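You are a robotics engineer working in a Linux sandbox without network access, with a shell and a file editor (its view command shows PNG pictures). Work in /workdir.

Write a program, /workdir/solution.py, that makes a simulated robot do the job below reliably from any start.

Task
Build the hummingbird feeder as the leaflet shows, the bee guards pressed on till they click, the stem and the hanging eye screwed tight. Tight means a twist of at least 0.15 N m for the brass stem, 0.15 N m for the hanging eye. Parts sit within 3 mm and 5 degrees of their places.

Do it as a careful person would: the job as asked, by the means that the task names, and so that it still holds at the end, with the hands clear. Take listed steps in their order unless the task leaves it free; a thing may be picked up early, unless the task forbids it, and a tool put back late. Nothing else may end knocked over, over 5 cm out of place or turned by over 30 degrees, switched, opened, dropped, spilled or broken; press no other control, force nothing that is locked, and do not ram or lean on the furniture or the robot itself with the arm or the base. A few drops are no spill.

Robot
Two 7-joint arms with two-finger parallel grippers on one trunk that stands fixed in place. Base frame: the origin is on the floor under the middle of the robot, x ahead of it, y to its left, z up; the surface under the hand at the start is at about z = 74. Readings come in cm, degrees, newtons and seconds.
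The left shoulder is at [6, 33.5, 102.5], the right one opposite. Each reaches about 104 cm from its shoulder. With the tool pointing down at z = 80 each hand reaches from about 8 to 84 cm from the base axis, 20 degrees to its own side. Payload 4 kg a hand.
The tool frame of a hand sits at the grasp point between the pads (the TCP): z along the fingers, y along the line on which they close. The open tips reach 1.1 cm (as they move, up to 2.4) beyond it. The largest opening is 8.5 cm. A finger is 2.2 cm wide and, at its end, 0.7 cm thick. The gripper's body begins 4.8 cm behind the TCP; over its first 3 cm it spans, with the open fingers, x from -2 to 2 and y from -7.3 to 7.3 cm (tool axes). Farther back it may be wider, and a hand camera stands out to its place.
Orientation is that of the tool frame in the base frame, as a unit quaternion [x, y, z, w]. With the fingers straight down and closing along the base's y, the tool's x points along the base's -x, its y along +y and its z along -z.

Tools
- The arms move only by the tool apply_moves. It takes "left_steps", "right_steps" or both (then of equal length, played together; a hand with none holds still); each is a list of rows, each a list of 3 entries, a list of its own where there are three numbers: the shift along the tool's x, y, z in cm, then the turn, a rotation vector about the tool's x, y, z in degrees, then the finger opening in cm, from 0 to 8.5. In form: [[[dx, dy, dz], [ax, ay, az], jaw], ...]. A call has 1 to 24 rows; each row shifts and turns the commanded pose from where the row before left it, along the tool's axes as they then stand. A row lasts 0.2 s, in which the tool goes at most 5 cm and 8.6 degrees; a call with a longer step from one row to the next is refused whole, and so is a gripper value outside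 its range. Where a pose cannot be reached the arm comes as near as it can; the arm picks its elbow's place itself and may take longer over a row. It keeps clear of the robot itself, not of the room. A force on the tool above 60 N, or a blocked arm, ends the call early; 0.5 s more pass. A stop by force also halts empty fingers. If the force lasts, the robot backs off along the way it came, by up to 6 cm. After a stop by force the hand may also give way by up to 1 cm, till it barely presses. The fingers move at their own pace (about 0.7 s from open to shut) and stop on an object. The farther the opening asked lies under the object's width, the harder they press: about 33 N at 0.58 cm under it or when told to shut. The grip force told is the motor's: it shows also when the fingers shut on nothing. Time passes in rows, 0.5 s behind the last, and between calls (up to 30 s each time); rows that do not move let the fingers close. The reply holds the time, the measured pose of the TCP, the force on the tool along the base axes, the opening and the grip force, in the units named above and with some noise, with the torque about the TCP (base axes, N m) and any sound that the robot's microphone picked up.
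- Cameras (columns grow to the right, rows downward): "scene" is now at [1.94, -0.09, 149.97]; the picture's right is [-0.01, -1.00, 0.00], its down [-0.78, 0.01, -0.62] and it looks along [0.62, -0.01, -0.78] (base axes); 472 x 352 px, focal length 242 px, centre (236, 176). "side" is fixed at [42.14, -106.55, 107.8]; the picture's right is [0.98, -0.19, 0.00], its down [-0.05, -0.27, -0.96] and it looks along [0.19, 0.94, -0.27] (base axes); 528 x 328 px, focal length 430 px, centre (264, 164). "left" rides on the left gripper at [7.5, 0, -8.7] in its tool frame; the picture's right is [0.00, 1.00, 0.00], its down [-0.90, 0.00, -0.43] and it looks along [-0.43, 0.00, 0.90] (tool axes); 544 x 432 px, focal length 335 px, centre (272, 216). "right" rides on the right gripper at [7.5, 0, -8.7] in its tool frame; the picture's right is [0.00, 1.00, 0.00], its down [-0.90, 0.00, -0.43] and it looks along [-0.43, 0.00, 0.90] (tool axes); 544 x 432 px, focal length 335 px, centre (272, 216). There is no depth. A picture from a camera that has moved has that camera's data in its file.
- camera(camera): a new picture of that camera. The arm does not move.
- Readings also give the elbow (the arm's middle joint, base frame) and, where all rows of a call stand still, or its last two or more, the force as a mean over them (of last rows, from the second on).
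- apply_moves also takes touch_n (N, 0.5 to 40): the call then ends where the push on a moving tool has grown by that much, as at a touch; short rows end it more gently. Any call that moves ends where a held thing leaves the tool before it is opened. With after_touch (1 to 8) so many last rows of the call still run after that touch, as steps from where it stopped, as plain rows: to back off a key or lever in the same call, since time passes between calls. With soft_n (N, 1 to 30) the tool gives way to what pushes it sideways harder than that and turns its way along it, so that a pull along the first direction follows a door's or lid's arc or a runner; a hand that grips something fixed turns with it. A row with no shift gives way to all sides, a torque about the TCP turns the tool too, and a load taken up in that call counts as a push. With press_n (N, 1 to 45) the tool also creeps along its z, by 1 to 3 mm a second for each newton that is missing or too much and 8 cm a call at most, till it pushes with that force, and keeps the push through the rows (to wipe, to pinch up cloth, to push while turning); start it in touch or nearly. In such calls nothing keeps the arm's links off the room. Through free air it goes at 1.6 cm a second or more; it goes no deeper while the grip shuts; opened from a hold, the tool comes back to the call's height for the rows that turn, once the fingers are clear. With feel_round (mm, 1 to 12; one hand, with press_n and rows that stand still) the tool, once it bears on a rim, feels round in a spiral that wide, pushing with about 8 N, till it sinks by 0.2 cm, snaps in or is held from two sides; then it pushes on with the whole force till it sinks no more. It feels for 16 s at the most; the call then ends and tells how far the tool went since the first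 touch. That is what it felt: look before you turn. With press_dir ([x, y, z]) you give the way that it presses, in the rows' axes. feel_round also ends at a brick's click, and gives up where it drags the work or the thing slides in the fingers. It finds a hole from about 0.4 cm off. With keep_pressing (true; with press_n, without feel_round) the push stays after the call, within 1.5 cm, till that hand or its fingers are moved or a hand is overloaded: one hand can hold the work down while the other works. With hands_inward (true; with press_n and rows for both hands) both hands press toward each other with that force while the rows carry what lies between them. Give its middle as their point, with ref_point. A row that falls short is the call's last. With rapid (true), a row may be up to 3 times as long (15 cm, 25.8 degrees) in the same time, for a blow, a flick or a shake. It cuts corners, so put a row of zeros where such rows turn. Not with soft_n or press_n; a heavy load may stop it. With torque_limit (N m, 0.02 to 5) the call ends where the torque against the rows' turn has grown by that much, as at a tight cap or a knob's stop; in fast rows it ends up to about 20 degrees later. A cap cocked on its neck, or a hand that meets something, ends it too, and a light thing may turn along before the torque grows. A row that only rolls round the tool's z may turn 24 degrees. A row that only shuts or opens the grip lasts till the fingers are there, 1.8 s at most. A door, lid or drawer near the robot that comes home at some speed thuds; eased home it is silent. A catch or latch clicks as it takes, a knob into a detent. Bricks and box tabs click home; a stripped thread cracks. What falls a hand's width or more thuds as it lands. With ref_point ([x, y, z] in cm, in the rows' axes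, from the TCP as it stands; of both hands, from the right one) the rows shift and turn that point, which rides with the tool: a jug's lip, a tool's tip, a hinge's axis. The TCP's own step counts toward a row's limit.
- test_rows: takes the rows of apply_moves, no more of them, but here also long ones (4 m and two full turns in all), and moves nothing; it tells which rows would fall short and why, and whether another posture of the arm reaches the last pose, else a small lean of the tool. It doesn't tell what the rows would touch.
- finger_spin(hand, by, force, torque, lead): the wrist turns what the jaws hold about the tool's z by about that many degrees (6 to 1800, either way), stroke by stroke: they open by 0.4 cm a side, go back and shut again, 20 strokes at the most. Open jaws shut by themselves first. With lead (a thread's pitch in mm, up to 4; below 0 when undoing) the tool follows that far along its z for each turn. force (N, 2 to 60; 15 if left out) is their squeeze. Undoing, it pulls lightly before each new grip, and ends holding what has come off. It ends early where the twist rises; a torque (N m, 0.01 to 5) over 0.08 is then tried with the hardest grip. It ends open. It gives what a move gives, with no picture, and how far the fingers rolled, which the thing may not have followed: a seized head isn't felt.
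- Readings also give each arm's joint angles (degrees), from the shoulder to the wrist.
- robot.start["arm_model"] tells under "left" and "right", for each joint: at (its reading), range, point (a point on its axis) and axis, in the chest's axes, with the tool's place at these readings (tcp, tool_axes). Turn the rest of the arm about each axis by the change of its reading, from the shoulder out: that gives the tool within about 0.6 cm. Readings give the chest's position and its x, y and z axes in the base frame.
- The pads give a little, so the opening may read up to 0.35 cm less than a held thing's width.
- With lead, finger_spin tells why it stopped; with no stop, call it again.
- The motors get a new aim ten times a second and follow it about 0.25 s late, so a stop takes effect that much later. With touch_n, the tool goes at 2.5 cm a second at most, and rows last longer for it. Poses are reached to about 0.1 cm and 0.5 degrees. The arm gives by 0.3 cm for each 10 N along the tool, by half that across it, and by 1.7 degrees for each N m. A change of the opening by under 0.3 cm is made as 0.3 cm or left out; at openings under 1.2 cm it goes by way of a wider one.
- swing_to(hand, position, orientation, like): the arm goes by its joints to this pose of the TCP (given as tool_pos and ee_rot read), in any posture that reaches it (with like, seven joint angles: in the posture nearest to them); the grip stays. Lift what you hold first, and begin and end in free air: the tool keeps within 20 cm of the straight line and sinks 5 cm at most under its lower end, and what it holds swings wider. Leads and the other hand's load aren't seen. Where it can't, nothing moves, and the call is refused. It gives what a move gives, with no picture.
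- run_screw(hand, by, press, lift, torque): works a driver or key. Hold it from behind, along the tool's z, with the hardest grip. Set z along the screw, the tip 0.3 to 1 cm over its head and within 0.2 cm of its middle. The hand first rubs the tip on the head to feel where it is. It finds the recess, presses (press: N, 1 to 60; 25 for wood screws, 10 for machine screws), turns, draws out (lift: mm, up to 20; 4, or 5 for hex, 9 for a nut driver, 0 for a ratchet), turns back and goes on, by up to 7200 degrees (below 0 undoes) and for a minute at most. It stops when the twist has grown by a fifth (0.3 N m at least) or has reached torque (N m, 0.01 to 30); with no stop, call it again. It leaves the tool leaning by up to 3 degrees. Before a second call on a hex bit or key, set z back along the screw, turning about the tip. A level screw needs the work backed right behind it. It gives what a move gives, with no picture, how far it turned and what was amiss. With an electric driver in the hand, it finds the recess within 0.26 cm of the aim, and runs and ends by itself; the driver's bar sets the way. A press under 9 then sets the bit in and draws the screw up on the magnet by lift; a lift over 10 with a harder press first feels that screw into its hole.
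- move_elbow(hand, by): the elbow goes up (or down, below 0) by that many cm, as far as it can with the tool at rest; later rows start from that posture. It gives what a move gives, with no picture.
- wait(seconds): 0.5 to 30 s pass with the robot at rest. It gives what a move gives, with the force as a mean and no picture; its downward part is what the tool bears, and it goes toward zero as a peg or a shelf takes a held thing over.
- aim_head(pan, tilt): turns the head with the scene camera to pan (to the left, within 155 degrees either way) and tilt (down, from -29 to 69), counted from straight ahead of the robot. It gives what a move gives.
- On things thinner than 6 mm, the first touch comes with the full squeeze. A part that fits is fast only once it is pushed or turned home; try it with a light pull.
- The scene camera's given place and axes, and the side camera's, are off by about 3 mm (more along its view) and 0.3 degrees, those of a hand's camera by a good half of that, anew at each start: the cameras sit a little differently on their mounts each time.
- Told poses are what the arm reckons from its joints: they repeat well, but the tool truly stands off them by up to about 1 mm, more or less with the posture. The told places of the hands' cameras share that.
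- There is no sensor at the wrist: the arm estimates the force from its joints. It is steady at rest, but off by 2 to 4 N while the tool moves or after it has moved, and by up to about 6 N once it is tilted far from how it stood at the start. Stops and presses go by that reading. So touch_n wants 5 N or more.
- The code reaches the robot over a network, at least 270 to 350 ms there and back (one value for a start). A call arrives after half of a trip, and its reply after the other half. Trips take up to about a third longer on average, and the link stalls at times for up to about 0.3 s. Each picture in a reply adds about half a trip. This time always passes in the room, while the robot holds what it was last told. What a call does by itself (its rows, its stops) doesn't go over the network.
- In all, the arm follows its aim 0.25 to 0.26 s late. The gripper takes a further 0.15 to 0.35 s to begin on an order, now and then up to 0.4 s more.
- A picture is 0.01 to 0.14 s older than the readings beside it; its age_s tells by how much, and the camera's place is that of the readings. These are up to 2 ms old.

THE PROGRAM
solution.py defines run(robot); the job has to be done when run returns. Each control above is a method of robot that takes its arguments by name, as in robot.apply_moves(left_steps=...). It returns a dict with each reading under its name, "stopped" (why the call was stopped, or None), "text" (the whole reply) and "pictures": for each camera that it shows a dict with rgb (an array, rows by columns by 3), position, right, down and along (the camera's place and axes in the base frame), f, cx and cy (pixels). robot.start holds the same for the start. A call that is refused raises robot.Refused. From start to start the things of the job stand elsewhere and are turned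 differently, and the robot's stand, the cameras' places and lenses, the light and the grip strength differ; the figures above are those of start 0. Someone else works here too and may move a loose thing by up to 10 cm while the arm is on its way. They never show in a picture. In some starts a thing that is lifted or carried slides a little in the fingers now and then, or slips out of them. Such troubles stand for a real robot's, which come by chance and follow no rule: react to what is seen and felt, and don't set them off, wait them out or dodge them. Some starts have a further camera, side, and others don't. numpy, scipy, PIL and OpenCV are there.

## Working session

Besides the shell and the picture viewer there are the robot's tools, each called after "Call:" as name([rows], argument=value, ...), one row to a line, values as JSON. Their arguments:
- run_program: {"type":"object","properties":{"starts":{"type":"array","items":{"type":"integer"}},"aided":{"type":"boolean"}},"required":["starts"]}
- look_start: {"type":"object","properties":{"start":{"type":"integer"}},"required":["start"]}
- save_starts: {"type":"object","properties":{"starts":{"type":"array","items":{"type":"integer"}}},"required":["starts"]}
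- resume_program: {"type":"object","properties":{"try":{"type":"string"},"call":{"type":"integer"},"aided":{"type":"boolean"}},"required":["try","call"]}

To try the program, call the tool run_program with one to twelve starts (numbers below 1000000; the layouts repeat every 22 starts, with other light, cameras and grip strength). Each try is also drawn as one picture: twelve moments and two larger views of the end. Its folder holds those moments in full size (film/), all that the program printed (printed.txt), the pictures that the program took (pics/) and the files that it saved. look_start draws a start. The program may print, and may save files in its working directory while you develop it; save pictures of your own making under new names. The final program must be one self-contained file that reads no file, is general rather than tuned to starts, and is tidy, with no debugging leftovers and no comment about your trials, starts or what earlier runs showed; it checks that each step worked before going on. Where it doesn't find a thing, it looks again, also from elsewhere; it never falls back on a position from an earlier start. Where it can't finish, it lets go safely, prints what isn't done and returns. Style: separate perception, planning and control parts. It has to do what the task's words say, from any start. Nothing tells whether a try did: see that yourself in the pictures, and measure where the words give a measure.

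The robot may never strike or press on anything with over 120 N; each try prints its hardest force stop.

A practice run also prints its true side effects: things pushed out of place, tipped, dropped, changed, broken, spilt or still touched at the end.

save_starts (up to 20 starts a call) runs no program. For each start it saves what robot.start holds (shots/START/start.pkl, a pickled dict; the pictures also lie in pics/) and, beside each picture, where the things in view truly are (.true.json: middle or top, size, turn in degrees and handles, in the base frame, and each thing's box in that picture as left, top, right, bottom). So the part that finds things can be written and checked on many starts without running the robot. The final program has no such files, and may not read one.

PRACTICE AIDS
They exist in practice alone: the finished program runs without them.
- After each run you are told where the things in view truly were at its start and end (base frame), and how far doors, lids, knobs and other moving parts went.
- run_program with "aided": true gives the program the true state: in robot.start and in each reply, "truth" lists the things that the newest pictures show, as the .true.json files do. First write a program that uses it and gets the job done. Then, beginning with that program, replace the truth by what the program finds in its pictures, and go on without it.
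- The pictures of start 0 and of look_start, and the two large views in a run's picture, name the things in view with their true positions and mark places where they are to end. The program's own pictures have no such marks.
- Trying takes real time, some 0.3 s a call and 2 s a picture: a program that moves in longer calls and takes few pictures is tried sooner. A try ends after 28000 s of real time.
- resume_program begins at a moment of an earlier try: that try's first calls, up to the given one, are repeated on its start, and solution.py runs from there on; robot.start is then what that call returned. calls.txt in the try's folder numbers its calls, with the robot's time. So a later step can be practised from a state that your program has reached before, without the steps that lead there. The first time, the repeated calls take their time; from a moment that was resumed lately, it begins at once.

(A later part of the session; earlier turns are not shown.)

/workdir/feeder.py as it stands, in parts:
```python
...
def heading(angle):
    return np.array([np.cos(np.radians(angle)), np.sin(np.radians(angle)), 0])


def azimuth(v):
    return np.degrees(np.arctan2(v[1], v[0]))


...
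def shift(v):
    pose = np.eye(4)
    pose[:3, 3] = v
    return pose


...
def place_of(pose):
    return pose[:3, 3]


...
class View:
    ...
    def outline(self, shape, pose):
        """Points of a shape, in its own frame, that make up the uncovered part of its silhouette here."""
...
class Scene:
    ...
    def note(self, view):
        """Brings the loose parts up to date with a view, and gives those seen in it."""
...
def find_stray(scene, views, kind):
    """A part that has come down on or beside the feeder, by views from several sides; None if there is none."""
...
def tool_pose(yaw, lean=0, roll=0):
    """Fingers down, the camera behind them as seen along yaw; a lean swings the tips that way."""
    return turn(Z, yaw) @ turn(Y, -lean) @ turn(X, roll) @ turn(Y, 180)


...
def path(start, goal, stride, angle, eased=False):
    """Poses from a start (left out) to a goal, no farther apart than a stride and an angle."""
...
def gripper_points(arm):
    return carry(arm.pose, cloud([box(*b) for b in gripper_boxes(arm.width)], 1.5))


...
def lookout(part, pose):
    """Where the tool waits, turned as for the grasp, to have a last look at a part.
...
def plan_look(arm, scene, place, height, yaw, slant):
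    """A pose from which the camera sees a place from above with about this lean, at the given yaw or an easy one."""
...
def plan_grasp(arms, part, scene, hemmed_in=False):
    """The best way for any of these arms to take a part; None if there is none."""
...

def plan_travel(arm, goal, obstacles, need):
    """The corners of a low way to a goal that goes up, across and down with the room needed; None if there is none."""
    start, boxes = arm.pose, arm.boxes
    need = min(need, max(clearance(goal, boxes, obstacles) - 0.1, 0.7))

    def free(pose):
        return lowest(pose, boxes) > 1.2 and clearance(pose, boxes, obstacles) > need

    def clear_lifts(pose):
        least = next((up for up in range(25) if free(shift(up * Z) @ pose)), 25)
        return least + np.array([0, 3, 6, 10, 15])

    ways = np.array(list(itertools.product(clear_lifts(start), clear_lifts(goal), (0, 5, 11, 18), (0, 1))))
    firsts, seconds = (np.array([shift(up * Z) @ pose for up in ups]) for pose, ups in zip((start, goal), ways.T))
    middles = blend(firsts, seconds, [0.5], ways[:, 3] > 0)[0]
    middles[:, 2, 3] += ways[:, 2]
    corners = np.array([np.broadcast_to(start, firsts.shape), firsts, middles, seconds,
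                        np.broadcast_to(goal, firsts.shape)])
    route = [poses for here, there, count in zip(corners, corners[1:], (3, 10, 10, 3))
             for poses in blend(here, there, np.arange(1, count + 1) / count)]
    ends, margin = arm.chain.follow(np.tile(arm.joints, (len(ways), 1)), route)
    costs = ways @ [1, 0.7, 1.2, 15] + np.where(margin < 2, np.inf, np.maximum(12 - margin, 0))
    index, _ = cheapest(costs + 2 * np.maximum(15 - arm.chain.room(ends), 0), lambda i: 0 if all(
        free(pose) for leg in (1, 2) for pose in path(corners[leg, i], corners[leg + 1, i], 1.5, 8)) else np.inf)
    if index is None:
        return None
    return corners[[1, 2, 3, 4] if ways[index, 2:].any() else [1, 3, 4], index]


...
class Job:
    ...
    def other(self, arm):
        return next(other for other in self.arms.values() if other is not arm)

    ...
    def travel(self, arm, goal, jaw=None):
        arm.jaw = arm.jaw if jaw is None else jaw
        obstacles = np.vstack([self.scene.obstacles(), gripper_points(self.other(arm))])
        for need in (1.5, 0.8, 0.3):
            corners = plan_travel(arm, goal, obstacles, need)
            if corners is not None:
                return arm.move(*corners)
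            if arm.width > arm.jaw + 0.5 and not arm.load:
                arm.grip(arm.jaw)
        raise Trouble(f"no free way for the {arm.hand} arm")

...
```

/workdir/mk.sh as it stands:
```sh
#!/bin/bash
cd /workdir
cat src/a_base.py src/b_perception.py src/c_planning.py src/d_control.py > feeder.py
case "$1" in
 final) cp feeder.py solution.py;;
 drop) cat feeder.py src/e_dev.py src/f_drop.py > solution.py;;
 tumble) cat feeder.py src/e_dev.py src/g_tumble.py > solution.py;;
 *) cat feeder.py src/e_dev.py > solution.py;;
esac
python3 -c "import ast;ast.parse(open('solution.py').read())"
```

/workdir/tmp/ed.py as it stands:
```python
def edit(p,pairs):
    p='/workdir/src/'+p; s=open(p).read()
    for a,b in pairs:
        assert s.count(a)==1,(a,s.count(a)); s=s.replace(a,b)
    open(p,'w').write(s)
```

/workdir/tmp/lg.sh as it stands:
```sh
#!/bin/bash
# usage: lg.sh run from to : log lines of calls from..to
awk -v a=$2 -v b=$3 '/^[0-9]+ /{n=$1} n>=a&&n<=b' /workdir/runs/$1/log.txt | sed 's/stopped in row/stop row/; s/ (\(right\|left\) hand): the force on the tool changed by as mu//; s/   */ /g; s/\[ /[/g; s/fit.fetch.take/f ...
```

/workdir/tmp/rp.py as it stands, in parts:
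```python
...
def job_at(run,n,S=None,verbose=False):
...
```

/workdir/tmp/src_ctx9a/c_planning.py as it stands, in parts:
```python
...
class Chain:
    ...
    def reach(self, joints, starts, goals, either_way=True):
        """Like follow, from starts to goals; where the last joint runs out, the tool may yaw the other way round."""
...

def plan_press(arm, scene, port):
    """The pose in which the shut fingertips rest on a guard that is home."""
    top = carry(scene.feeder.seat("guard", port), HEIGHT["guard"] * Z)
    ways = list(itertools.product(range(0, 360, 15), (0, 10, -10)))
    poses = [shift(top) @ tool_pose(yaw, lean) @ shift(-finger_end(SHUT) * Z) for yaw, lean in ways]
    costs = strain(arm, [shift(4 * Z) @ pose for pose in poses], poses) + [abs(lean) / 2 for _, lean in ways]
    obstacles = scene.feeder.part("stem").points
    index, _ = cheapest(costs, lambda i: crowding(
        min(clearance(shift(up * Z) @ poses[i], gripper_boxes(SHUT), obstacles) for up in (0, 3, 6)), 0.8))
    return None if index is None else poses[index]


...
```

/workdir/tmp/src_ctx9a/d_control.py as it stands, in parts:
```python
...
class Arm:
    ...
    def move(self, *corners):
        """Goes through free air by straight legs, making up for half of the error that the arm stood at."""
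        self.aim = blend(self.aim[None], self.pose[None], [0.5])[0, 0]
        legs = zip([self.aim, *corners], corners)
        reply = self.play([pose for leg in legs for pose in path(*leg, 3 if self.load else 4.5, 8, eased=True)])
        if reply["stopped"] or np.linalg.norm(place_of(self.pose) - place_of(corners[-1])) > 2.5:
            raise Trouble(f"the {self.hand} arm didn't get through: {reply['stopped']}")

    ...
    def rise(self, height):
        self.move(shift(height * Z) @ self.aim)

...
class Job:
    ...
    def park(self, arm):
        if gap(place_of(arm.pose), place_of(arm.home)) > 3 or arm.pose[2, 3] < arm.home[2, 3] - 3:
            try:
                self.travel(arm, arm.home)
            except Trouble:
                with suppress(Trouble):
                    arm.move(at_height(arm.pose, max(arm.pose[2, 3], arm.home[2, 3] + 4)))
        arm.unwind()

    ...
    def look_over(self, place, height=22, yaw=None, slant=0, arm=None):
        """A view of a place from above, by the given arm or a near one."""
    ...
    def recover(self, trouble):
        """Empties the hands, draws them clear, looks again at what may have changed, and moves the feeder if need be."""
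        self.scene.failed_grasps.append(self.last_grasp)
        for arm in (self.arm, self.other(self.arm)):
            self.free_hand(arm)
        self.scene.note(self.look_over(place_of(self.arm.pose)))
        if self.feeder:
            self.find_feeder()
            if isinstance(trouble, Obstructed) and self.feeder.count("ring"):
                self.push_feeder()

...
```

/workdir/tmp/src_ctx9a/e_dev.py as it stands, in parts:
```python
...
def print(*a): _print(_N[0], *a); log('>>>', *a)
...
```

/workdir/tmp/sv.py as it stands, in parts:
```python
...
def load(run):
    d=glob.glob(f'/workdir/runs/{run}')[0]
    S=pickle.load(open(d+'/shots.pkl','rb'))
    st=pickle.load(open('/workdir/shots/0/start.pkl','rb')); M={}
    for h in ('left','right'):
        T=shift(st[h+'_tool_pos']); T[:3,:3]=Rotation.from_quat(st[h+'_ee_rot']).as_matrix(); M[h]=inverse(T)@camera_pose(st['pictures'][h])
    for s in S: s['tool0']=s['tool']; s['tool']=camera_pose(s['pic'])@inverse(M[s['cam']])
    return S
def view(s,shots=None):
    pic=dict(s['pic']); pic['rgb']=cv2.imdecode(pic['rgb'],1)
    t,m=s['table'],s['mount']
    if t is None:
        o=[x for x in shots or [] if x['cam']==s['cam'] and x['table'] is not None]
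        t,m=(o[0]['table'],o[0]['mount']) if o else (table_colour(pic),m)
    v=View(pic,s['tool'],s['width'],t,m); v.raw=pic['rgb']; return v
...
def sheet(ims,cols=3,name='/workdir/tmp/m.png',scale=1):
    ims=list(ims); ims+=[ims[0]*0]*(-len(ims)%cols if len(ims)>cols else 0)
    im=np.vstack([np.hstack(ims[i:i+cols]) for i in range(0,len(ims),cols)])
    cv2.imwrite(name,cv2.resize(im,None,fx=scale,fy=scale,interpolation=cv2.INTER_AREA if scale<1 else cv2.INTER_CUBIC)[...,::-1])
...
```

View /workdir/tmp/m.png

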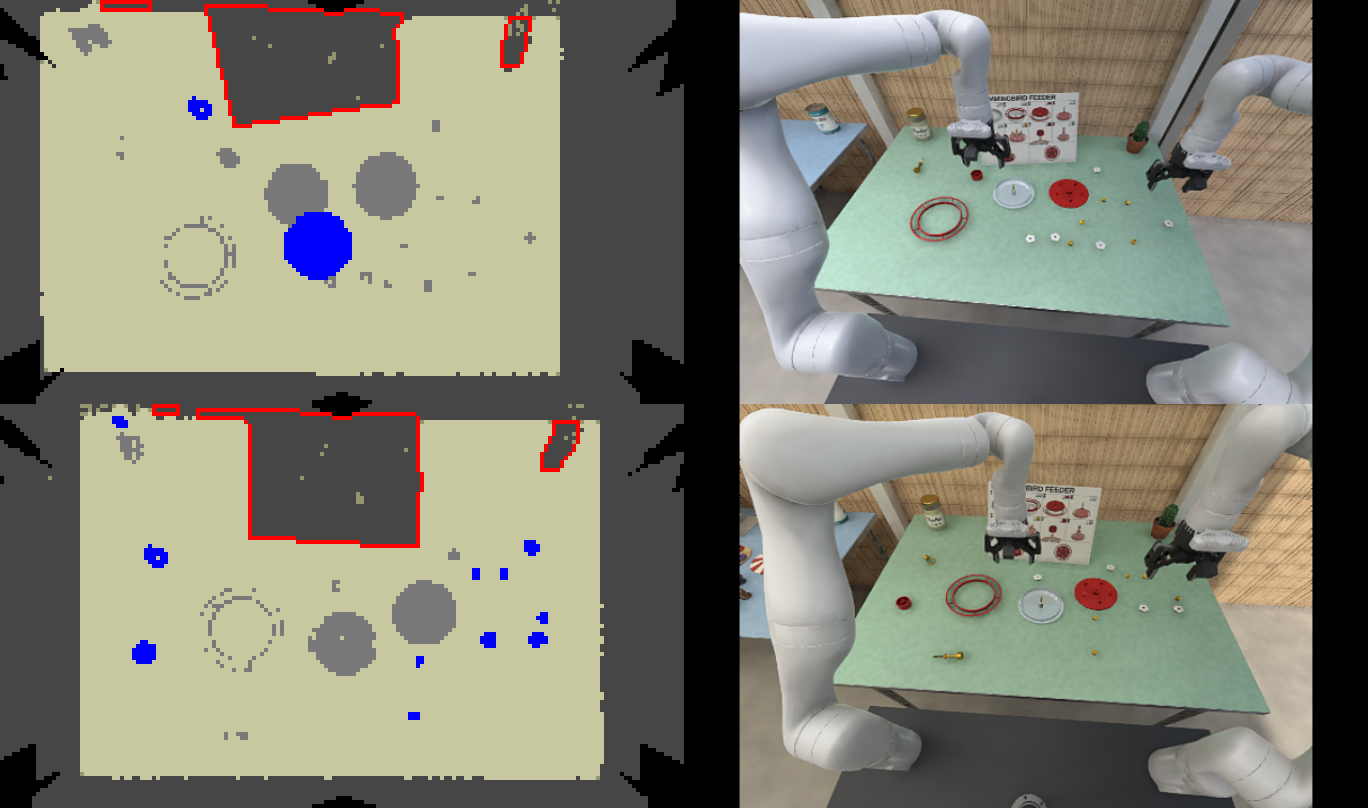

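```bash
cd /workdir && cat tmp/ed.py && python3 - <<'EOF'
import sys; sys.path[:0]=['tmp']
from ed import edit
edit('src/c_planning.py',[
('''def plan_travel(arm, goal, obstacles, need):
    """The corners of a low way to a goal that goes up, across and down with the room needed; None if there is none."""
''','''def plan_travel(arm, goal, obstacles, need, bow):
    """The corners of a low way to a goal that goes up, across and down with the room needed; None if there is none.

    Seen from above, the way bows out to its left by the given length.
    """
'''),
('''    middles[:, 2, 3] += ways[:, 2]
''','''    middles[:, :3, 3] += ways[:, 2:3] * Z + bow * heading(azimuth(place_of(goal) - place_of(start)) + 90)
'''),
('''if ways[index, 2:].any() else''','''if bow or ways[index, 2:].any() else'''),
])
edit('src/d_control.py',[
('''        for need in (1.5, 0.8, 0.3):
            corners = plan_travel(arm, goal, obstacles, need)
''','''        for need, bow in itertools.product((1.5, 0.8, 0.3), (0, 12, -12, 24, -24)):
            corners = plan_travel(arm, goal, obstacles, need, bow)
'''),
])
EOF
./mk.sh; cat > tmp/t_tr2.py <<'EOF'
import sys,time; sys.path[:0]=['/workdir/tmp']
from rp import *
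import feeder as F
def tryall(job,arm,goal):
    obstacles = np.vstack([job.scene.obstacles(), gripper_points(job.other(arm))])
    for need,bow in itertools.product((1.5,0.8,0.3),(0,12,-12,24,-24)):
        t=time.time(); c=plan_travel(arm,goal,obstacles,need,bow)
        print(need,bow,f'{time.time()-t:.1f}s',None if c is None else [place_of(p).round(0).tolist() for p in c])
S=load('034_start62'); job=job_at('034_start62',377,S); sc=job.scene; sc.loose=[p for p in sc.loose if p.kind=='eye']
g=plan_grasp(job.arms.values(),sc.loose[0],sc); arm=job.arms[g.hand]; arm.jaw=3.7
tryall(job,arm,lookout(sc.loose[0],g.pose))
S=load('034_start59'); job=job_at('034_start59',371,S); sc=job.scene; arm=job.arms['right']
tryall(job,arm,shift([47,3,84])@tool_pose(-108,8))
job=job_at('034_start59',374,S); sc=job.scene; arm=job.arms['right']; arm.jaw=8.5
tryall(job,arm,plan_look(arm,sc,place_of(arm.pose),22,None,0))
print(arm.chain.limits)
EOF
python3 tmp/t_tr2.py
```

```text
def edit(p,pairs):
    p='/workdir/src/'+p; s=open(p).read()
    for a,b in pairs:
        assert s.count(a)==1,(a,s.count(a)); s=s.replace(a,b)
    open(p,'w').write(s)Traceback (most recent call last):
  File "<stdin>", line 3, in <module>
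  File "/workdir/tmp/ed.py", line 2, in edit
    p='/workdir/src/'+p; s=open(p).read()
                           ~~~~^^^
FileNotFoundError: [Errno 2] No such file or directory: '/workdir/src/src/c_planning.py'
Traceback (most recent call last):
  File "/workdir/tmp/t_tr2.py", line 11, in <module>
    tryall(job,arm,lookout(sc.loose[0],g.pose))
    ~~~~~~^^^^^^^^^^^^^^^^^^^^^^^^^^^^^^^^^^^^^
  File "/workdir/tmp/t_tr2.py", line 7, in tryall
    t=time.time(); c=plan_travel(arm,goal,obstacles,need,bow)
                     ~~~~~~~~~~~^^^^^^^^^^^^^^^^^^^^^^^^^^^^^
TypeError: plan_travel() takes 4 positional arguments but 5 were given
```

```bash
cd /workdir && python3 - <<'EOF'
import sys; sys.path[:0]=['tmp']
from ed import edit
edit('c_planning.py',[
('''def plan_travel(arm, goal, obstacles, need):
    """The corners of a low way to a goal that goes up, across and down with the room needed; None if there is none."""
''','''def plan_travel(arm, goal, obstacles, need, bow):
    """The corners of a low way to a goal that goes up, across and down with the room needed; None if there is none.

    Seen from above, the way bows out to its left by the given length.
    """
'''),
('''    middles[:, 2, 3] += ways[:, 2]
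''','''    middles[:, :3, 3] += ways[:, 2:3] * Z + bow * heading(azimuth(place_of(goal) - place_of(start)) + 90)
'''),
('''if ways[index, 2:].any() else''','''if bow or ways[index, 2:].any() else'''),
])
edit('d_control.py',[
('''        for need in (1.5, 0.8, 0.3):
            corners = plan_travel(arm, goal, obstacles, need)
''','''        for need, bow in itertools.product((1.5, 0.8, 0.3), (0, 12, -12, 24, -24)):
            corners = plan_travel(arm, goal, obstacles, need, bow)
'''),
])
EOF
./mk.sh; python3 tmp/t_tr2.py
```

```text
1.5 0 0.4s None
1.5 12 0.1s [[53.0, 8.0, 95.0], [62.0, 31.0, 100.0], [86.0, 36.0, 106.0], [86.0, 36.0, 84.0]]
1.5 -12 0.1s None
1.5 24 0.1s [[53.0, 8.0, 95.0], [54.0, 40.0, 99.0], [86.0, 36.0, 103.0], [86.0, 36.0, 84.0]]
1.5 -24 0.1s None
0.8 0 0.4s None
0.8 12 0.1s [[53.0, 8.0, 95.0], [62.0, 31.0, 100.0], [86.0, 36.0, 106.0], [86.0, 36.0, 84.0]]
0.8 -12 0.1s None
0.8 24 0.1s [[53.0, 8.0, 95.0], [54.0, 40.0, 99.0], [86.0, 36.0, 103.0], [86.0, 36.0, 84.0]]
0.8 -24 0.1s None
0.3 0 1.9s None
0.3 12 0.2s [[53.0, 8.0, 95.0], [62.0, 31.0, 95.0], [86.0, 36.0, 85.0], [86.0, 36.0, 84.0]]
0.3 -12 0.6s None
0.3 24 0.1s [[53.0, 8.0, 95.0], [54.0, 40.0, 90.0], [86.0, 36.0, 85.0], [86.0, 36.0, 84.0]]
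0.3 -24 0.0s None
1.5 0 0.2s None
1.5 12 0.2s None
1.5 -12 0.1s None
1.5 24 0.1s [[77.0, -28.0, 78.0], [45.0, -29.0, 81.0], [47.0, 3.0, 84.0], [47.0, 3.0, 84.0]]
1.5 -24 0.0s None
0.8 0 0.2s None
0.8 12 0.1s [[77.0, -28.0, 78.0], [54.0, -21.0, 81.0], [47.0, 3.0, 84.0], [47.0, 3.0, 84.0]]
0.8 -12 0.1s None
0.8 24 0.1s [[77.0, -28.0, 78.0], [45.0, -29.0, 81.0], [47.0, 3.0, 84.0], [47.0, 3.0, 84.0]]
0.8 -24 0.1s None
0.3 0 0.3s None
0.3 12 0.1s [[77.0, -28.0, 78.0], [54.0, -21.0, 81.0], [47.0, 3.0, 84.0], [47.0, 3.0, 84.0]]
0.3 -12 0.1s None
0.3 24 0.1s [[77.0, -28.0, 78.0], [45.0, -29.0, 81.0], [47.0, 3.0, 84.0], [47.0, 3.0, 84.0]]
0.3 -24 0.0s None
1.5 0 0.0s None
1.5 12 0.0s None
1.5 -12 0.0s None
1.5 24 0.0s None
1.5 -24 0.0s None
0.8 0 0.0s None
0.8 12 0.0s None
0.8 -12 0.0s None
0.8 24 0.0s None
0.8 -24 0.0s None
0.3 0 0.0s None
0.3 12 0.0s None
0.3 -12 0.0s None
0.3 24 0.0s None
0.3 -24 0.0s None
[[-175.  175.]
 [-126.  126.]
 [-175.  175.]
 [   2.  145.]
 [-175.  175.]
 [-117.  117.]
 [-175.  175.]]
```

```bash
cd /workdir && python3 - <<'EOF'
import sys; sys.path[:0]=['tmp']
from ed import edit
edit('c_planning.py',[
('''def plan_press(arm, scene, port):''','''def plan_rise(arm, height):
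    """The pose so far above the tool, or less far where the arm would be stretched out there."""
    poses = np.array([shift(up * Z) @ arm.pose for up in np.linspace(height, 0, 5)])
    return poses[np.argmax(arm.chain.reach(arm.joints, arm.pose, poses, False)[1] > 10)]


def plan_press(arm, scene, port):'''),
])
edit('d_control.py',[
('''            with suppress(Trouble):
                arm.rise(8)
''','''            with suppress(Trouble):
                arm.move(plan_rise(arm, 8))
'''),
('''        self.scene.note(self.look_over(place_of(self.arm.pose)))
        if self.feeder:
''','''        place = place_of(self.arm.pose)
        if self.failures > 1:
            self.park(self.arm)
        self.scene.note(self.look_over(place))
        if self.feeder:
'''),
])
EOF
./mk.sh; bash tmp/lg.sh 034_start59 40 112 190 | grep -v "centre_on_brass"
```

```text
40 place_dish.look_over.look shot 14
 plan_grasp (0.1) ring left fit 1.5 [50.79 30.61 77. ] y55 l0
41 install.put_on.fetch.take.use.park.travel.move._play 95s r 16 [47.88 -46.03 97.98] y-90 l0.0 w 8.48 F [0 0 0] M 0.06 q [-54 33 -58 92 29 72 80] 
42 install.put_on.fetch.take.travel.move._play 98s l 11 [56.69 26.51 89. ] y55 l0.3 w 2.0 F [0 -1 0] M -0.19 q [-20 45 -48 86 35 65 90] 
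43 install.put_on.fetch.take.sight.look shot 15
 sight (0.3) ring [59.19 24.74 74.8 ] t0 q0.70 true [59.2, 24.7, 74.8] yaw 121.0 err [-0.01 0.04]
 plan_grasp (0.0) ring left fit 0.8 [50.91 30.61 77. ] y55 l0
44 install.put_on.fetch.take.pinch.travel.move._play 102s l 8 [50.92 30.63 79.54] y55 l0.1 w 2.0 F [0 0 1] M 0.0 q [-25 47 -44 104 44 48 84] 
45 install.put_on.fetch.take.pinch.feel._play 104s l 5 [50.97 30.56 77.03] y55 l0.3 w 1.96 F [-2 -1 3] M 0.03 q [-24 50 -42 104 46 44 82] 
46 install.put_on.fetch.take.pinch.grip._play 105s l 2 [50.97 30.56 77.03] y55 l0.2 w 0.85 F [-2 -1 1] M 0.03 q [-24 50 -42 104 46 44 82] 
47 install.put_on.fetch.take.pinch.look shot 16
 measure_held (0.1) shift [-0.13 -0.04 0. ] ring [59.13 24.66 74.8 ] t0 q1.00 true [59.1, 24.6, 74.8] yaw 121.0 err [0.03 0.06]
 plan_seating (0.0) [47.48 9.7 78.57] y15 l0 port None
 plan_seating (0.0) [47.48 9.7 78.57] y15 l0 port None
48 install.put_on._line_up.line_up.travel.move._play 111s l 18 [47.55 9.57 88.34] y15 l0.2 w 0.85 F [-2 1 0] M 0.07 q [-4 46 -58 93 42 65 100] 
49 install.put_on._line_up.line_up.look shot 17
 measure_held (0.1) shift [-0.44 -0.2 0. ] ring [49.63 -0.26 85.98] t0 q1.00 true [49.7, 0.5, 82.7] yaw 79.0 tilt 19 err [-0.07 -0.76]
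>>> Trouble: the perch ring has slid in the fingers.
 plan_put_down (0.2) [53.2 37.27 77.07] y36 l0
50 recover.free_hand.put_down.travel.move._play 117s l 20 [53.18 37.24 78.57] y36 l0.5 w 0.85 F [-1 -2 -1] M -0.05 q [-35 53 -49 99 49 52 108] 
51 recover.free_hand.put_down.feel._play 120s l 12 [53.18 37.17 76.81] y36 l0.2 w 0.85 F [1 -2 0] M 0.03 q [-34 54 -48 99 51 50 108] 
52 recover.free_hand.put_down.let_go.grip._play 122s l 2 [53.18 37.25 76.82] y36 l0.2 w 2.0 F [1 -2 0] M 0.08 q [-34 54 -48 100 51 50 108] 
53 recover.free_hand.put_down.rise.move._play 123s l 1 [53.26 37.24 79.77] y36 l0.3 w 2.0 F [-1 0 1] M -0.13 q [-35 52 -50 98 48 54 110] 
54 recover.look_over.travel.move._play 126s l 9 [53.02 36.74 95.99] y60 l0.1 w 8.52 F [1 -1 2] M -0.27 q [-36 36 -53 87 30 72 99] 
55 recover.look_over.look shot 18
56 recover.find_feeder.look_over.travel.move._play 130s l 14 [48.63 -1.01 99.89] y30 l0.3 w 8.52 F [0 2 1] M -0.12 q [14 45 -56 66 36 86 87] 
57 recover.find_feeder.look_over.look shot 19
 follow (0.1) False [57.39 23.2 ] spin 0.0 true [57.3, 23.0, 77.2] yaw -169.0 err [0.09 0.2 ]
58 recover.find_feeder.look_over.travel.move._play 134s l 13 [57.43 20.01 105.93] y90 l0.3 w 8.52 F [-2 -1 -2] M -0.04 q [-7 37 -45 61 25 90 59] 
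59 recover.find_feeder.look_over.look shot 20
 follow (0.0) True [57.26 23.3 ] spin 0.0 true [57.3, 23.0, 77.2] yaw -169.0 err [-0.04 0.3 ]
 plan_grasp (0.1) ring left fit 1.2 [69.08 29.7 77. ] y95 l0
60 install.put_on.fetch.take.travel.move._play 138s l 10 [62.06 29.15 88.91] y94 l0.0 w 2.04 F [-1 -2 0] M 0.05 q [-16 48 -40 74 31 69 60] 
61 install.put_on.fetch.take.sight.look shot 21
62 install.put_on.fetch.take.sight.look_over.travel.move._play 142s l 8 [59.07 27.99 97.39] y90 l0.2 w 8.52 F [-1 -1 -1] M -0.18 q [-17 40 -43 73 27 77 65] 
63 install.put_on.fetch.take.sight.look_over.look shot 22
64 install.put_on.fetch.take.sight.look_over.travel.move._play 145s l 8 [59. 25.02 108.39] y90 l0.2 w 8.52 F [-1 0 2] M -0.06 q [-10 37 -43 55 25 95 66] 
65 install.put_on.fetch.take.sight.look_over.look shot 23
>>> Trouble: the perch ring isn't where it was.
66 recover.look_over.travel.move._play 149s l 8 [59. 24.48 95.93] y90 l0.2 w 8.52 F [0 1 0] M 0.11 q [-13 41 -43 73 28 76 61] 
67 recover.look_over.look shot 24
68 recover.find_feeder.look_over.travel.move._play 152s l 7 [57.23 21.7 100.03] y90 l0.2 w 8.52 F [0 -1 0] M -0.18 q [-10 38 -44 71 26 80 59] 
69 recover.find_feeder.look_over.look shot 25
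 follow (0.0) True [57.29 23.28] spin 0.0 true [57.3, 23.0, 77.2] yaw -169.0 err [-0.01 0.28]
70 install.retrieve.look_round.look_over.travel.move._play 156s l 7 [57.3 17.15 95.2 ] y90 l15.2 w 8.52 F [1 0 0] M 0.19 q [8 44 -35 68 36 85 46] 
71 install.retrieve.look_round.look_over.look shot 26
 follow (0.0) False [57.29 23.28] spin 0.0 true [57.3, 23.0, 77.2] yaw -169.0 err [-0.01 0.28]
72 install.retrieve.look_round.look_over.travel.move._play 161s l 17 [63.45 23.29 95.21] y180 l15.4 w 8.52 F [-1 1 1] M -0.17 q [3 58 -20 35 13 104 -15] 
73 install.retrieve.look_round.look_over.look shot 27
 follow (0.0) True [57.14 23.04] spin 0.0 true [57.3, 23.0, 77.2] yaw -169.0 err [-0.16 0.04]
74 install.retrieve.look_round.look_over.travel.move._play 166s l 17 [57.16 29.15 95.17] y-90 l15.0 w 8.52 F [1 1 0] M -0.12 q [-10 33 -8 81 -11 67 -82] 
75 install.retrieve.look_round.look_over.look shot 28
 follow (0.0) True [57.31 22.92] spin 0.0 true [57.3, 23.0, 77.2] yaw -169.0 err [0.01 -0.08]
76 install.retrieve.look_round.look_over.travel.move._play 170s l 13 [52.07 25.99 95.17] y-30 l15.0 w 8.52 F [1 0 1] M -0.09 q [11 18 8 106 -13 44 -145] 
77 install.retrieve.look_round.look_over.look shot 29
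 follow (0.0) True [57.36 23.06] spin 0.0 true [57.3, 23.0, 77.2] yaw -169.0 err [0.06 0.06]
 shows (0.1) ring False true [59.4, 29.1, 77.1] yaw 103.0 tilt 17 err [-2.1 -6.05]
 shows (0.1) ring False true [59.4, 29.1, 77.1] yaw 103.0 tilt 17 err [-2.1 -6.05]
 shows (0.1) ring False true [59.4, 29.1, 77.1] yaw 103.0 tilt 17 err [-2.1 -6.05]
 shows (0.1) ring False true [59.4, 29.1, 77.1] yaw 103.0 tilt 17 err [-2.1 -6.05]
 find_stray (0.8) ring [59.42 29.07 77.01] t17 q0.78 true [59.4, 29.1, 77.1] yaw 103.0 tilt 17 err [0.02 -0.03] bottom 74.00
 plan_grasp (0.3) ring left rescue 1.7 [54.71 21.25 81.95] y-30 l17
78 install.retrieve.rescue.pinch.travel.move._play 174s l 8 [54.72 21.24 84.42] y-30 l16.7 w 2.0 F [1 0 0] M -0.09 q [5 41 2 89 -21 57 -141] 
79 install.retrieve.rescue.pinch.feel._play 176s l 6 [54.77 21.26 81.88] y-30 l16.7 w 2.0 F [0 0 1] M 0.1 q [5 43 2 90 -22 53 -140] 
80 install.retrieve.rescue.pinch.grip._play 178s l 2 [54.75 21.26 81.88] y-30 l16.7 w 0.0 F [-1 0 1] M 0.09 q [5 43 2 90 -22 53 -140] 
81 install.retrieve.rescue.pinch.grip._play 180s l 2 [54.76 21.27 81.89] y-30 l16.6 w 2.0 F [-1 0 1] M 0.1 q [5 43 2 90 -22 53 -140] 
>>> Trouble: the fingers missed the perch ring.
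82 recover.free_hand.grip._play 181s l 2 [54.76 21.27 81.9 ] y-30 l16.6 w 3.48 F [-1 -1 1] M 0.1 q [5 43 2 90 -22 53 -140] 
83 recover.free_hand.rise.move._play 183s l 5 [54.74 21.21 90.01] y-30 l16.6 w 3.48 F [1 -2 -1] M -0.17 q [5 36 2 85 -19 64 -144] 
84 recover.look_over.travel.move._play 186s l 10 [54.45 21.68 95.98] y-60 l0.3 w 8.48 F [-1 0 -1] M -0.16 q [14 29 2 84 -1 67 -132] 
85 recover.look_over.look shot 30
86 recover.find_feeder.look_over.travel.move._play 190s l 7 [56.47 24.45 99.93] y-60 l0.1 w 8.48 F [-2 -1 -2] M -0.19 q [11 30 3 76 -2 75 -128] 
87 recover.find_feeder.look_over.look shot 31
 follow (0.0) True [57.36 23.03] spin 0.0 true [57.3, 23.0, 77.2] yaw -169.0 err [0.06 0.03]
88 install.retrieve.look_round.look_over.travel.move._play 197s l 24 [56.98 19.49 96.74] y160 l10.0 w 8.48 F [-1 -2 -1] M -0.1 q [6 38 -26 72 25 80 -15] 
89 install.retrieve.look_round.look_over.travel.move._play 200s l 12 [57.29 16.97 95.17] y90 l15.3 w 8.48 F [-3 0 0] M -0.11 q [6 45 -39 68 39 87 44] 
90 install.retrieve.look_round.look_over.look shot 32
 follow (0.1) False [57.36 23.03] spin 0.0 true [57.3, 23.0, 77.2] yaw -169.0 err [0.06 0.03]
91 install.retrieve.look_round.look_over.travel.move._play 205s l 17 [63.44 22.98 95.16] y180 l15.1 w 8.48 F [-2 1 0] M -0.05 q [2 58 -24 35 16 104 -16] 
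92 install.retrieve.look_round.look_over.look shot 33
 follow (0.0) True [57.13 23.04] spin 0.0 true [57.3, 23.0, 77.2] yaw -169.0 err [-0.17 0.04]
93 install.retrieve.look_round.look_over.travel.move._play 210s l 17 [57.2 29.16 95.2 ] y-90 l15.0 w 8.48 F [0 -1 1] M -0.06 q [-12 33 -12 81 -9 67 -84] 
94 install.retrieve.look_round.look_over.look shot 34
 follow (0.0) True [57.3 22.89] spin 0.0 true [57.3, 23.0, 77.2] yaw -169.0 err [-0. -0.11]
95 install.retrieve.look_round.look_over.travel.move._play 214s l 13 [52.08 25.96 95.21] y-30 l15.0 w 8.48 F [0 -2 0] M -0.01 q [6 18 3 106 -11 44 -147] 
96 install.retrieve.look_round.look_over.look shot 35
 follow (0.0) True [57.35 23.08] spin 0.0 true [57.3, 23.0, 77.2] yaw -169.0 err [0.05 0.08]
 shows (0.1) ring False true [59.8, 29.1, 77.1] yaw 101.0 tilt 17 err [-2.48 -6.07]
 shows (0.1) ring False true [59.8, 29.1, 77.1] yaw 101.0 tilt 17 err [-2.49 -6.07]
 shows (0.1) ring False true [59.8, 29.1, 77.1] yaw 101.0 tilt 17 err [-2.48 -6.07]
 shows (0.1) ring False true [59.8, 29.1, 77.1] yaw 101.0 tilt 17 err [-2.48 -6.07]
 find_stray (1.0) ring [59.83 29.12 77.04] t17 q0.73 true [59.8, 29.1, 77.1] yaw 101.0 tilt 17 err [0.03 0.02] bottom 74.00
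 plan_grasp (0.3) ring left rescue 2.1 [69.15 33.69 77. ] y-65 l17
97 install.retrieve.rescue.pinch.travel.move._play 219s l 10 [69.17 33.7 84.56] y-65 l16.9 w 2.0 F [-1 0 0] M 0.06 q [-10 62 -6 44 -9 83 -106] 
98 install.retrieve.rescue.pinch.feel._play 223s l 16 [69.13 33.62 77.08] y-65 l16.9 w 2.0 F [0 2 2] M -0.07 q [-10 66 -6 48 -10 74 -104] 
99 install.retrieve.rescue.pinch.grip._play 225s l 2 [69.14 33.63 77.14] y-65 l16.8 w 0.0 F [-1 1 3] M -0.11 q [-10 66 -6 48 -10 75 -104] 
100 install.retrieve.rescue.pinch.grip._play 227s l 2 [69.15 33.63 77.04] y-65 l16.9 w 2.0 F [-2 1 2] M -0.01 q [-10 66 -6 48 -10 74 -104] 
>>> Trouble: the fingers missed the perch ring.
101 recover.free_hand.grip._play 229s l 2 [69.16 33.64 77.06] y-65 l16.8 w 3.48 F [-2 1 2] M -0.01 q [-10 66 -6 48 -10 74 -104] 
102 recover.free_hand.rise.move._play 231s l 5 [69.13 33.66 85.12] y-65 l16.8 w 3.48 F [0 -2 1] M -0.16 q [-10 61 -5 44 -10 83 -106] 
103 recover.look_over.travel.move._play 234s l 9 [69.09 34.19 96.02] y-90 l0.2 w 8.52 F [0 -1 2] M -0.02 q [-3 49 -5 47 4 84 -91] 
104 recover.look_over.look shot 36
105 recover.find_feeder.look_over.travel.move._play 237s l 9 [57.3 24.62 99.94] y-90 l0.2 w 8.52 F [0 -1 -1] M -0.16 q [6 31 -6 74 3 76 -102] 
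106 recover.find_feeder.look_over.look shot 37
 follow (0.0) True [57.33 22.97] spin 0.0 true [57.3, 23.0, 77.2] yaw -169.0 err [0.03 -0.03]
107 install.retrieve.look_round.look_over.travel.move._play 244s l 24 [57.34 18.62 96.29] y131 l11.6 w 8.52 F [0 -2 -2] M -0.12 q [5 41 -34 70 32 82 9] 
108 install.retrieve.look_round.look_over.travel.move._play 247s l 8 [57.3 16.91 95.19] y90 l14.8 w 8.52 F [0 2 1] M 0.01 q [6 46 -40 68 39 87 44] 
109 install.retrieve.look_round.look_over.look shot 38
 follow (0.0) True [57.28 23.33] spin 0.0 true [57.3, 23.0, 77.2] yaw -169.0 err [-0.02 0.33]
110 install.retrieve.look_round.look_over.travel.move._play 252s l 17 [63.41 23.28 95.24] y-180 l15.2 w 8.52 F [0 3 2] M 0.02 q [2 58 -24 35 16 104 -16] 
111 install.retrieve.look_round.look_over.look shot 39
 follow (0.0) True [57.15 23.04] spin 0.0 true [57.3, 23.0, 77.2] yaw -169.0 err [-0.15 0.04]
112 install.retrieve.look_round.look_over.travel.move._play 257s l 17 [57.12 29.18 95.21] y-90 l15.1 w 8.52 F [-1 0 0] M -0.07 q [-14 34 -15 81 -8 67 -86] 
```

```bash
cd /workdir && bash tmp/lg.sh 034_start59 113 150 190 | grep -v "centre_on_brass\|look_round\|shows\|follow"; cat > tmp/t1.py <<'EOF'
import sys; sys.path[:0]=['/workdir/tmp']
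from rp import *
S=load('034_start59'); job=job_at('034_start59',77,S); sc=job.scene; sc.loose=[p for p in sc.loose if p.kind not in('dish','ring')]
vs=[view(S[i],S) for i in (26,27,28,29)]
st=find_stray(sc,vs,'ring'); print(st.pose, st.middle)
ims=[]
for v in vs:
    im=v.raw.copy(); outline(im,v,st,(0,255,255)); ims.append(im)
sheet(ims,2,scale=1.3)
EOF
python3 tmp/t1.py
```

```text
 find_stray (0.8) ring [60.97 27.4 77.06] t17 q0.74 true [61.0, 27.4, 77.2] yaw 113.0 tilt 17 err [-0.03 -0. ] bottom 74.00
 plan_grasp (0.3) ring left rescue 2.4 [51.8 25.64 81.62] y-76 l17
116 install.retrieve.rescue.pinch.travel.move._play 266s l 12 [51.8 25.7 84.69] y-75 l16.9 w 2.0 F [-1 0 2] M -0.02 q [-6 42 -12 88 -6 61 -104] 
117 install.retrieve.rescue.pinch.feel._play 268s l 7 [51.81 25.67 81.57] y-75 l16.9 w 2.0 F [-1 -1 1] M 0.23 q [-6 44 -11 90 -6 57 -103] 
118 install.retrieve.rescue.pinch.grip._play 270s l 2 [51.83 25.66 81.6 ] y-75 l16.9 w 0.64 F [-1 0 1] M 0.23 q [-6 44 -11 90 -6 57 -103] 
119 install.retrieve.rescue.pinch.look shot 42
 plan_put_down (0.2) [38.26 11.1 77. ] y-176 l0
120 install.retrieve.rescue.put_down.travel.move._play 277s l 24 [39.02 11.91 82.43] y-170 l1.1 w 0.64 F [0 0 -1] M -0.21 q [12 34 -28 114 23 38 -64] 
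121 install.retrieve.rescue.put_down.travel.move._play 278s l 3 [38.25 11.11 78.42] y-176 l0.2 w 0.64 F [1 -2 0] M 0.09 q [16 38 -26 116 30 32 -67] 
122 install.retrieve.rescue.put_down.feel._play 281s l 12 [38.28 11.11 76.86] y-176 l0.4 w 0.64 F [0 2 4] M 0.22 q [17 40 -24 117 32 29 -68] 
123 install.retrieve.rescue.put_down.let_go.grip._play 283s l 2 [38.24 11.14 76.67] y-176 l0.4 w 2.0 F [1 0 1] M 0.1 q [17 40 -24 117 31 30 -68] 
124 install.retrieve.rescue.put_down.rise.move._play 284s l 1 [38.26 11.06 79.76] y-176 l0.5 w 2.0 F [-1 1 0] M -0.38 q [15 36 -27 116 28 34 -65] 
 plan_grasp (0.1) ring left fit 1.3 [38.27 11.12 77. ] y-176 l0
125 install.put_on.fetch.take.travel.move._play 287s l 8 [38.82 3.95 88.91] y-176 l0.2 w 2.0 F [0 0 -2] M -0.15 q [20 32 -32 101 20 54 -64] 
126 install.put_on.fetch.take.sight.look shot 43
 sight (0.3) ring [39.6 1.06 74.8 ] t0 q0.70 true [39.6, 1.1, 74.8] yaw 16.0 err [-0. -0.04]
 plan_grasp (0.0) ring left fit 0.9 [39.21 -9.09 77. ] y178 l0
127 install.put_on.fetch.take.pinch.travel.move._play 290s l 9 [39.25 -9.08 79.44] y178 l0.0 w 2.0 F [-1 1 -1] M -0.1 q [36 50 -28 85 28 52 -70] 
128 install.put_on.fetch.take.pinch.feel._play 292s l 5 [39.22 -9.09 76.86] y178 l0.0 w 2.0 F [-1 -1 -1] M 0.03 q [36 52 -27 86 28 48 -71] 
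129 install.put_on.fetch.take.pinch.grip._play 294s l 2 [39.24 -9.07 76.89] y178 l0.0 w 0.75 F [-1 -1 -1] M 0.01 q [36 52 -27 86 28 48 -71] 
130 install.put_on.fetch.take.pinch.look shot 44
 measure_held (0.1) shift [0.67 -0.15 0. ] ring [40.27 0.93 74.8 ] t0 q1.00 true [40.3, 0.9, 74.8] yaw 12.0 err [-0.03 0.03]
 plan_seating (0.0) [54.2 13.47 78.42] y166 l0 port None
 plan_seating (0.0) [54.2 13.47 78.42] y166 l0 port None
131 install.put_on._line_up.line_up.travel.move._play 300s l 20 [54.25 13.51 88.28] y166 l0.4 w 0.75 F [-1 0 2] M -0.14 q [1 43 -37 84 28 62 -30] 
132 install.put_on._line_up.line_up.look shot 45
 measure_held (0.1) shift [-0. -0.01 0. ] ring [57.32 23.05 86.22] t0 q1.00 true [57.3, 23.0, 86.2] yaw 0.0 err [0.02 0.05]
133 install.put_on.insert.move._play 303s l 7 [54.17 13.51 80.81] y166 l0.2 w 0.75 F [3 0 0] M 0.16 q [3 48 -33 89 31 52 -32] 
134 install.put_on.insert.feel._play 308s l 18 [54.17 13.46 78.35] y166 l0.1 w 0.75 F [-1 -1 4] M 0.02 q [4 50 -31 89 32 49 -33] 
135 install.put_on.let_go.grip._play 310s l 2 [54.16 13.46 78.35] y166 l0.0 w 2.0 F [0 -1 0] M 0.0 q [4 50 -31 89 32 49 -33] 
136 install.put_on.rise.move._play 312s l 5 [54.14 13.51 85.07] y166 l0.1 w 2.0 F [0 1 0] M -0.19 q [2 45 -34 86 28 57 -30] 
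137 install.put_on.confirm.look_over.travel.move._play 314s l 9 [57.83 23.12 95.91] y-180 l0.0 w 8.52 F [0 1 -1] M -0.21 q [-8 38 -34 76 21 73 -27] 
138 install.put_on.confirm.look_over.look shot 46
 plan_grasp (0.2) cover right fit 1.6 [63.17 -20.69 77.51] y-60 l0
139 install.put_on.fetch.take.use.park.travel.move._play 319s l 17 [48.02 46.02 97.89] y90 l0.3 w 8.52 F [0 2 -1] M -0.09 q [-56 35 -63 91 32 74 78] 
140 install.put_on.fetch.take.travel.move._play 323s r 12 [63.08 -20.67 89.52] y-60 l0.1 w 4.2 F [0 -1 2] M 0.14 q [-11 54 -53 67 42 76 82] 
141 install.put_on.fetch.take.sight.look shot 47
 sight (0.7) cover [63.07 -20.62 75.45] t0 q0.86 true [63.1, -20.6, 75.4] yaw -81.0 err [-0.03 -0.02]
 plan_grasp (0.1) cover right fit 0.4 [63.07 -20.62 77.51] y-60 l0
142 install.put_on.fetch.take.pinch.travel.move._play 327s r 8 [63.05 -20.7 80.14] y-60 l0.2 w 4.2 F [1 0 0] M 0.09 q [-11 61 -50 73 47 66 78] 
143 install.put_on.fetch.take.pinch.feel._play 329s r 6 [63. -20.59 77.47] y-60 l0.1 w 4.2 F [0 0 1] M -0.01 q [-10 63 -48 74 48 63 77] 
144 install.put_on.fetch.take.pinch.grip._play 331s r 2 [63.04 -20.64 77.55] y-60 l0.3 w 2.41 F [0 -1 1] M -0.01 q [-10 63 -48 74 48 63 77] 
145 install.put_on.fetch.take.pinch.look shot 48
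 measure_held (0.0) shift [0.06 0.01 0. ] cover [63.1 -20.63 75.45] t0 q1.00 true [63.0, -20.6, 75.5] yaw -81.0 err [0.1 -0.03]
 plan_seating (0.0) None
 plan_put_down (0.2) [54.95 -4.98 77.53] y-40 l0
146 install.put_on.fetch.put_down.travel.move._play 335s r 15 [54.9 -5.03 78.97] y-40 l0.3 w 2.41 F [0 -2 0] M 0.0 q [5 61 -51 79 49 63 77] 
147 install.put_on.fetch.put_down.feel._play 339s r 12 [54.95 -4.99 77.54] y-40 l0.2 w 2.41 F [0 1 2] M 0.13 q [5 62 -51 79 51 63 76] stop row 12
148 install.put_on.fetch.put_down.let_go.grip._play 341s r 2 [54.94 -4.99 77.54] y-40 l0.2 w 4.24 F [0 0 2] M 0.12 q [5 62 -51 79 51 63 76] 
149 install.put_on.fetch.put_down.rise.move._play 342s r 1 [54.92 -5.08 80.63] y-40 l0.2 w 4.24 F [-1 0 -1] M -0.03 q [4 60 -53 78 49 66 77] 
 plan_grasp (0.2) cover right fit 0.8 [55. -5.01 77.51] y-45 l0
150 install.put_on.fetch.take.travel.move._play 344s r 7 [54.98 -4.97 89.51] y-45 l0.1 w 4.24 F [1 0 -1] M 0.02 q [5 53 -55 72 42 75 77] 
[[ 0.99 -0.03  0.1  59.34]
 [-0.    0.96  0.28 28.87]
 [-0.1  -0.28  0.96 76.34]
 [ 0.    0.    0.    1.  ]] [59.41 29.09 77.1 ]
```

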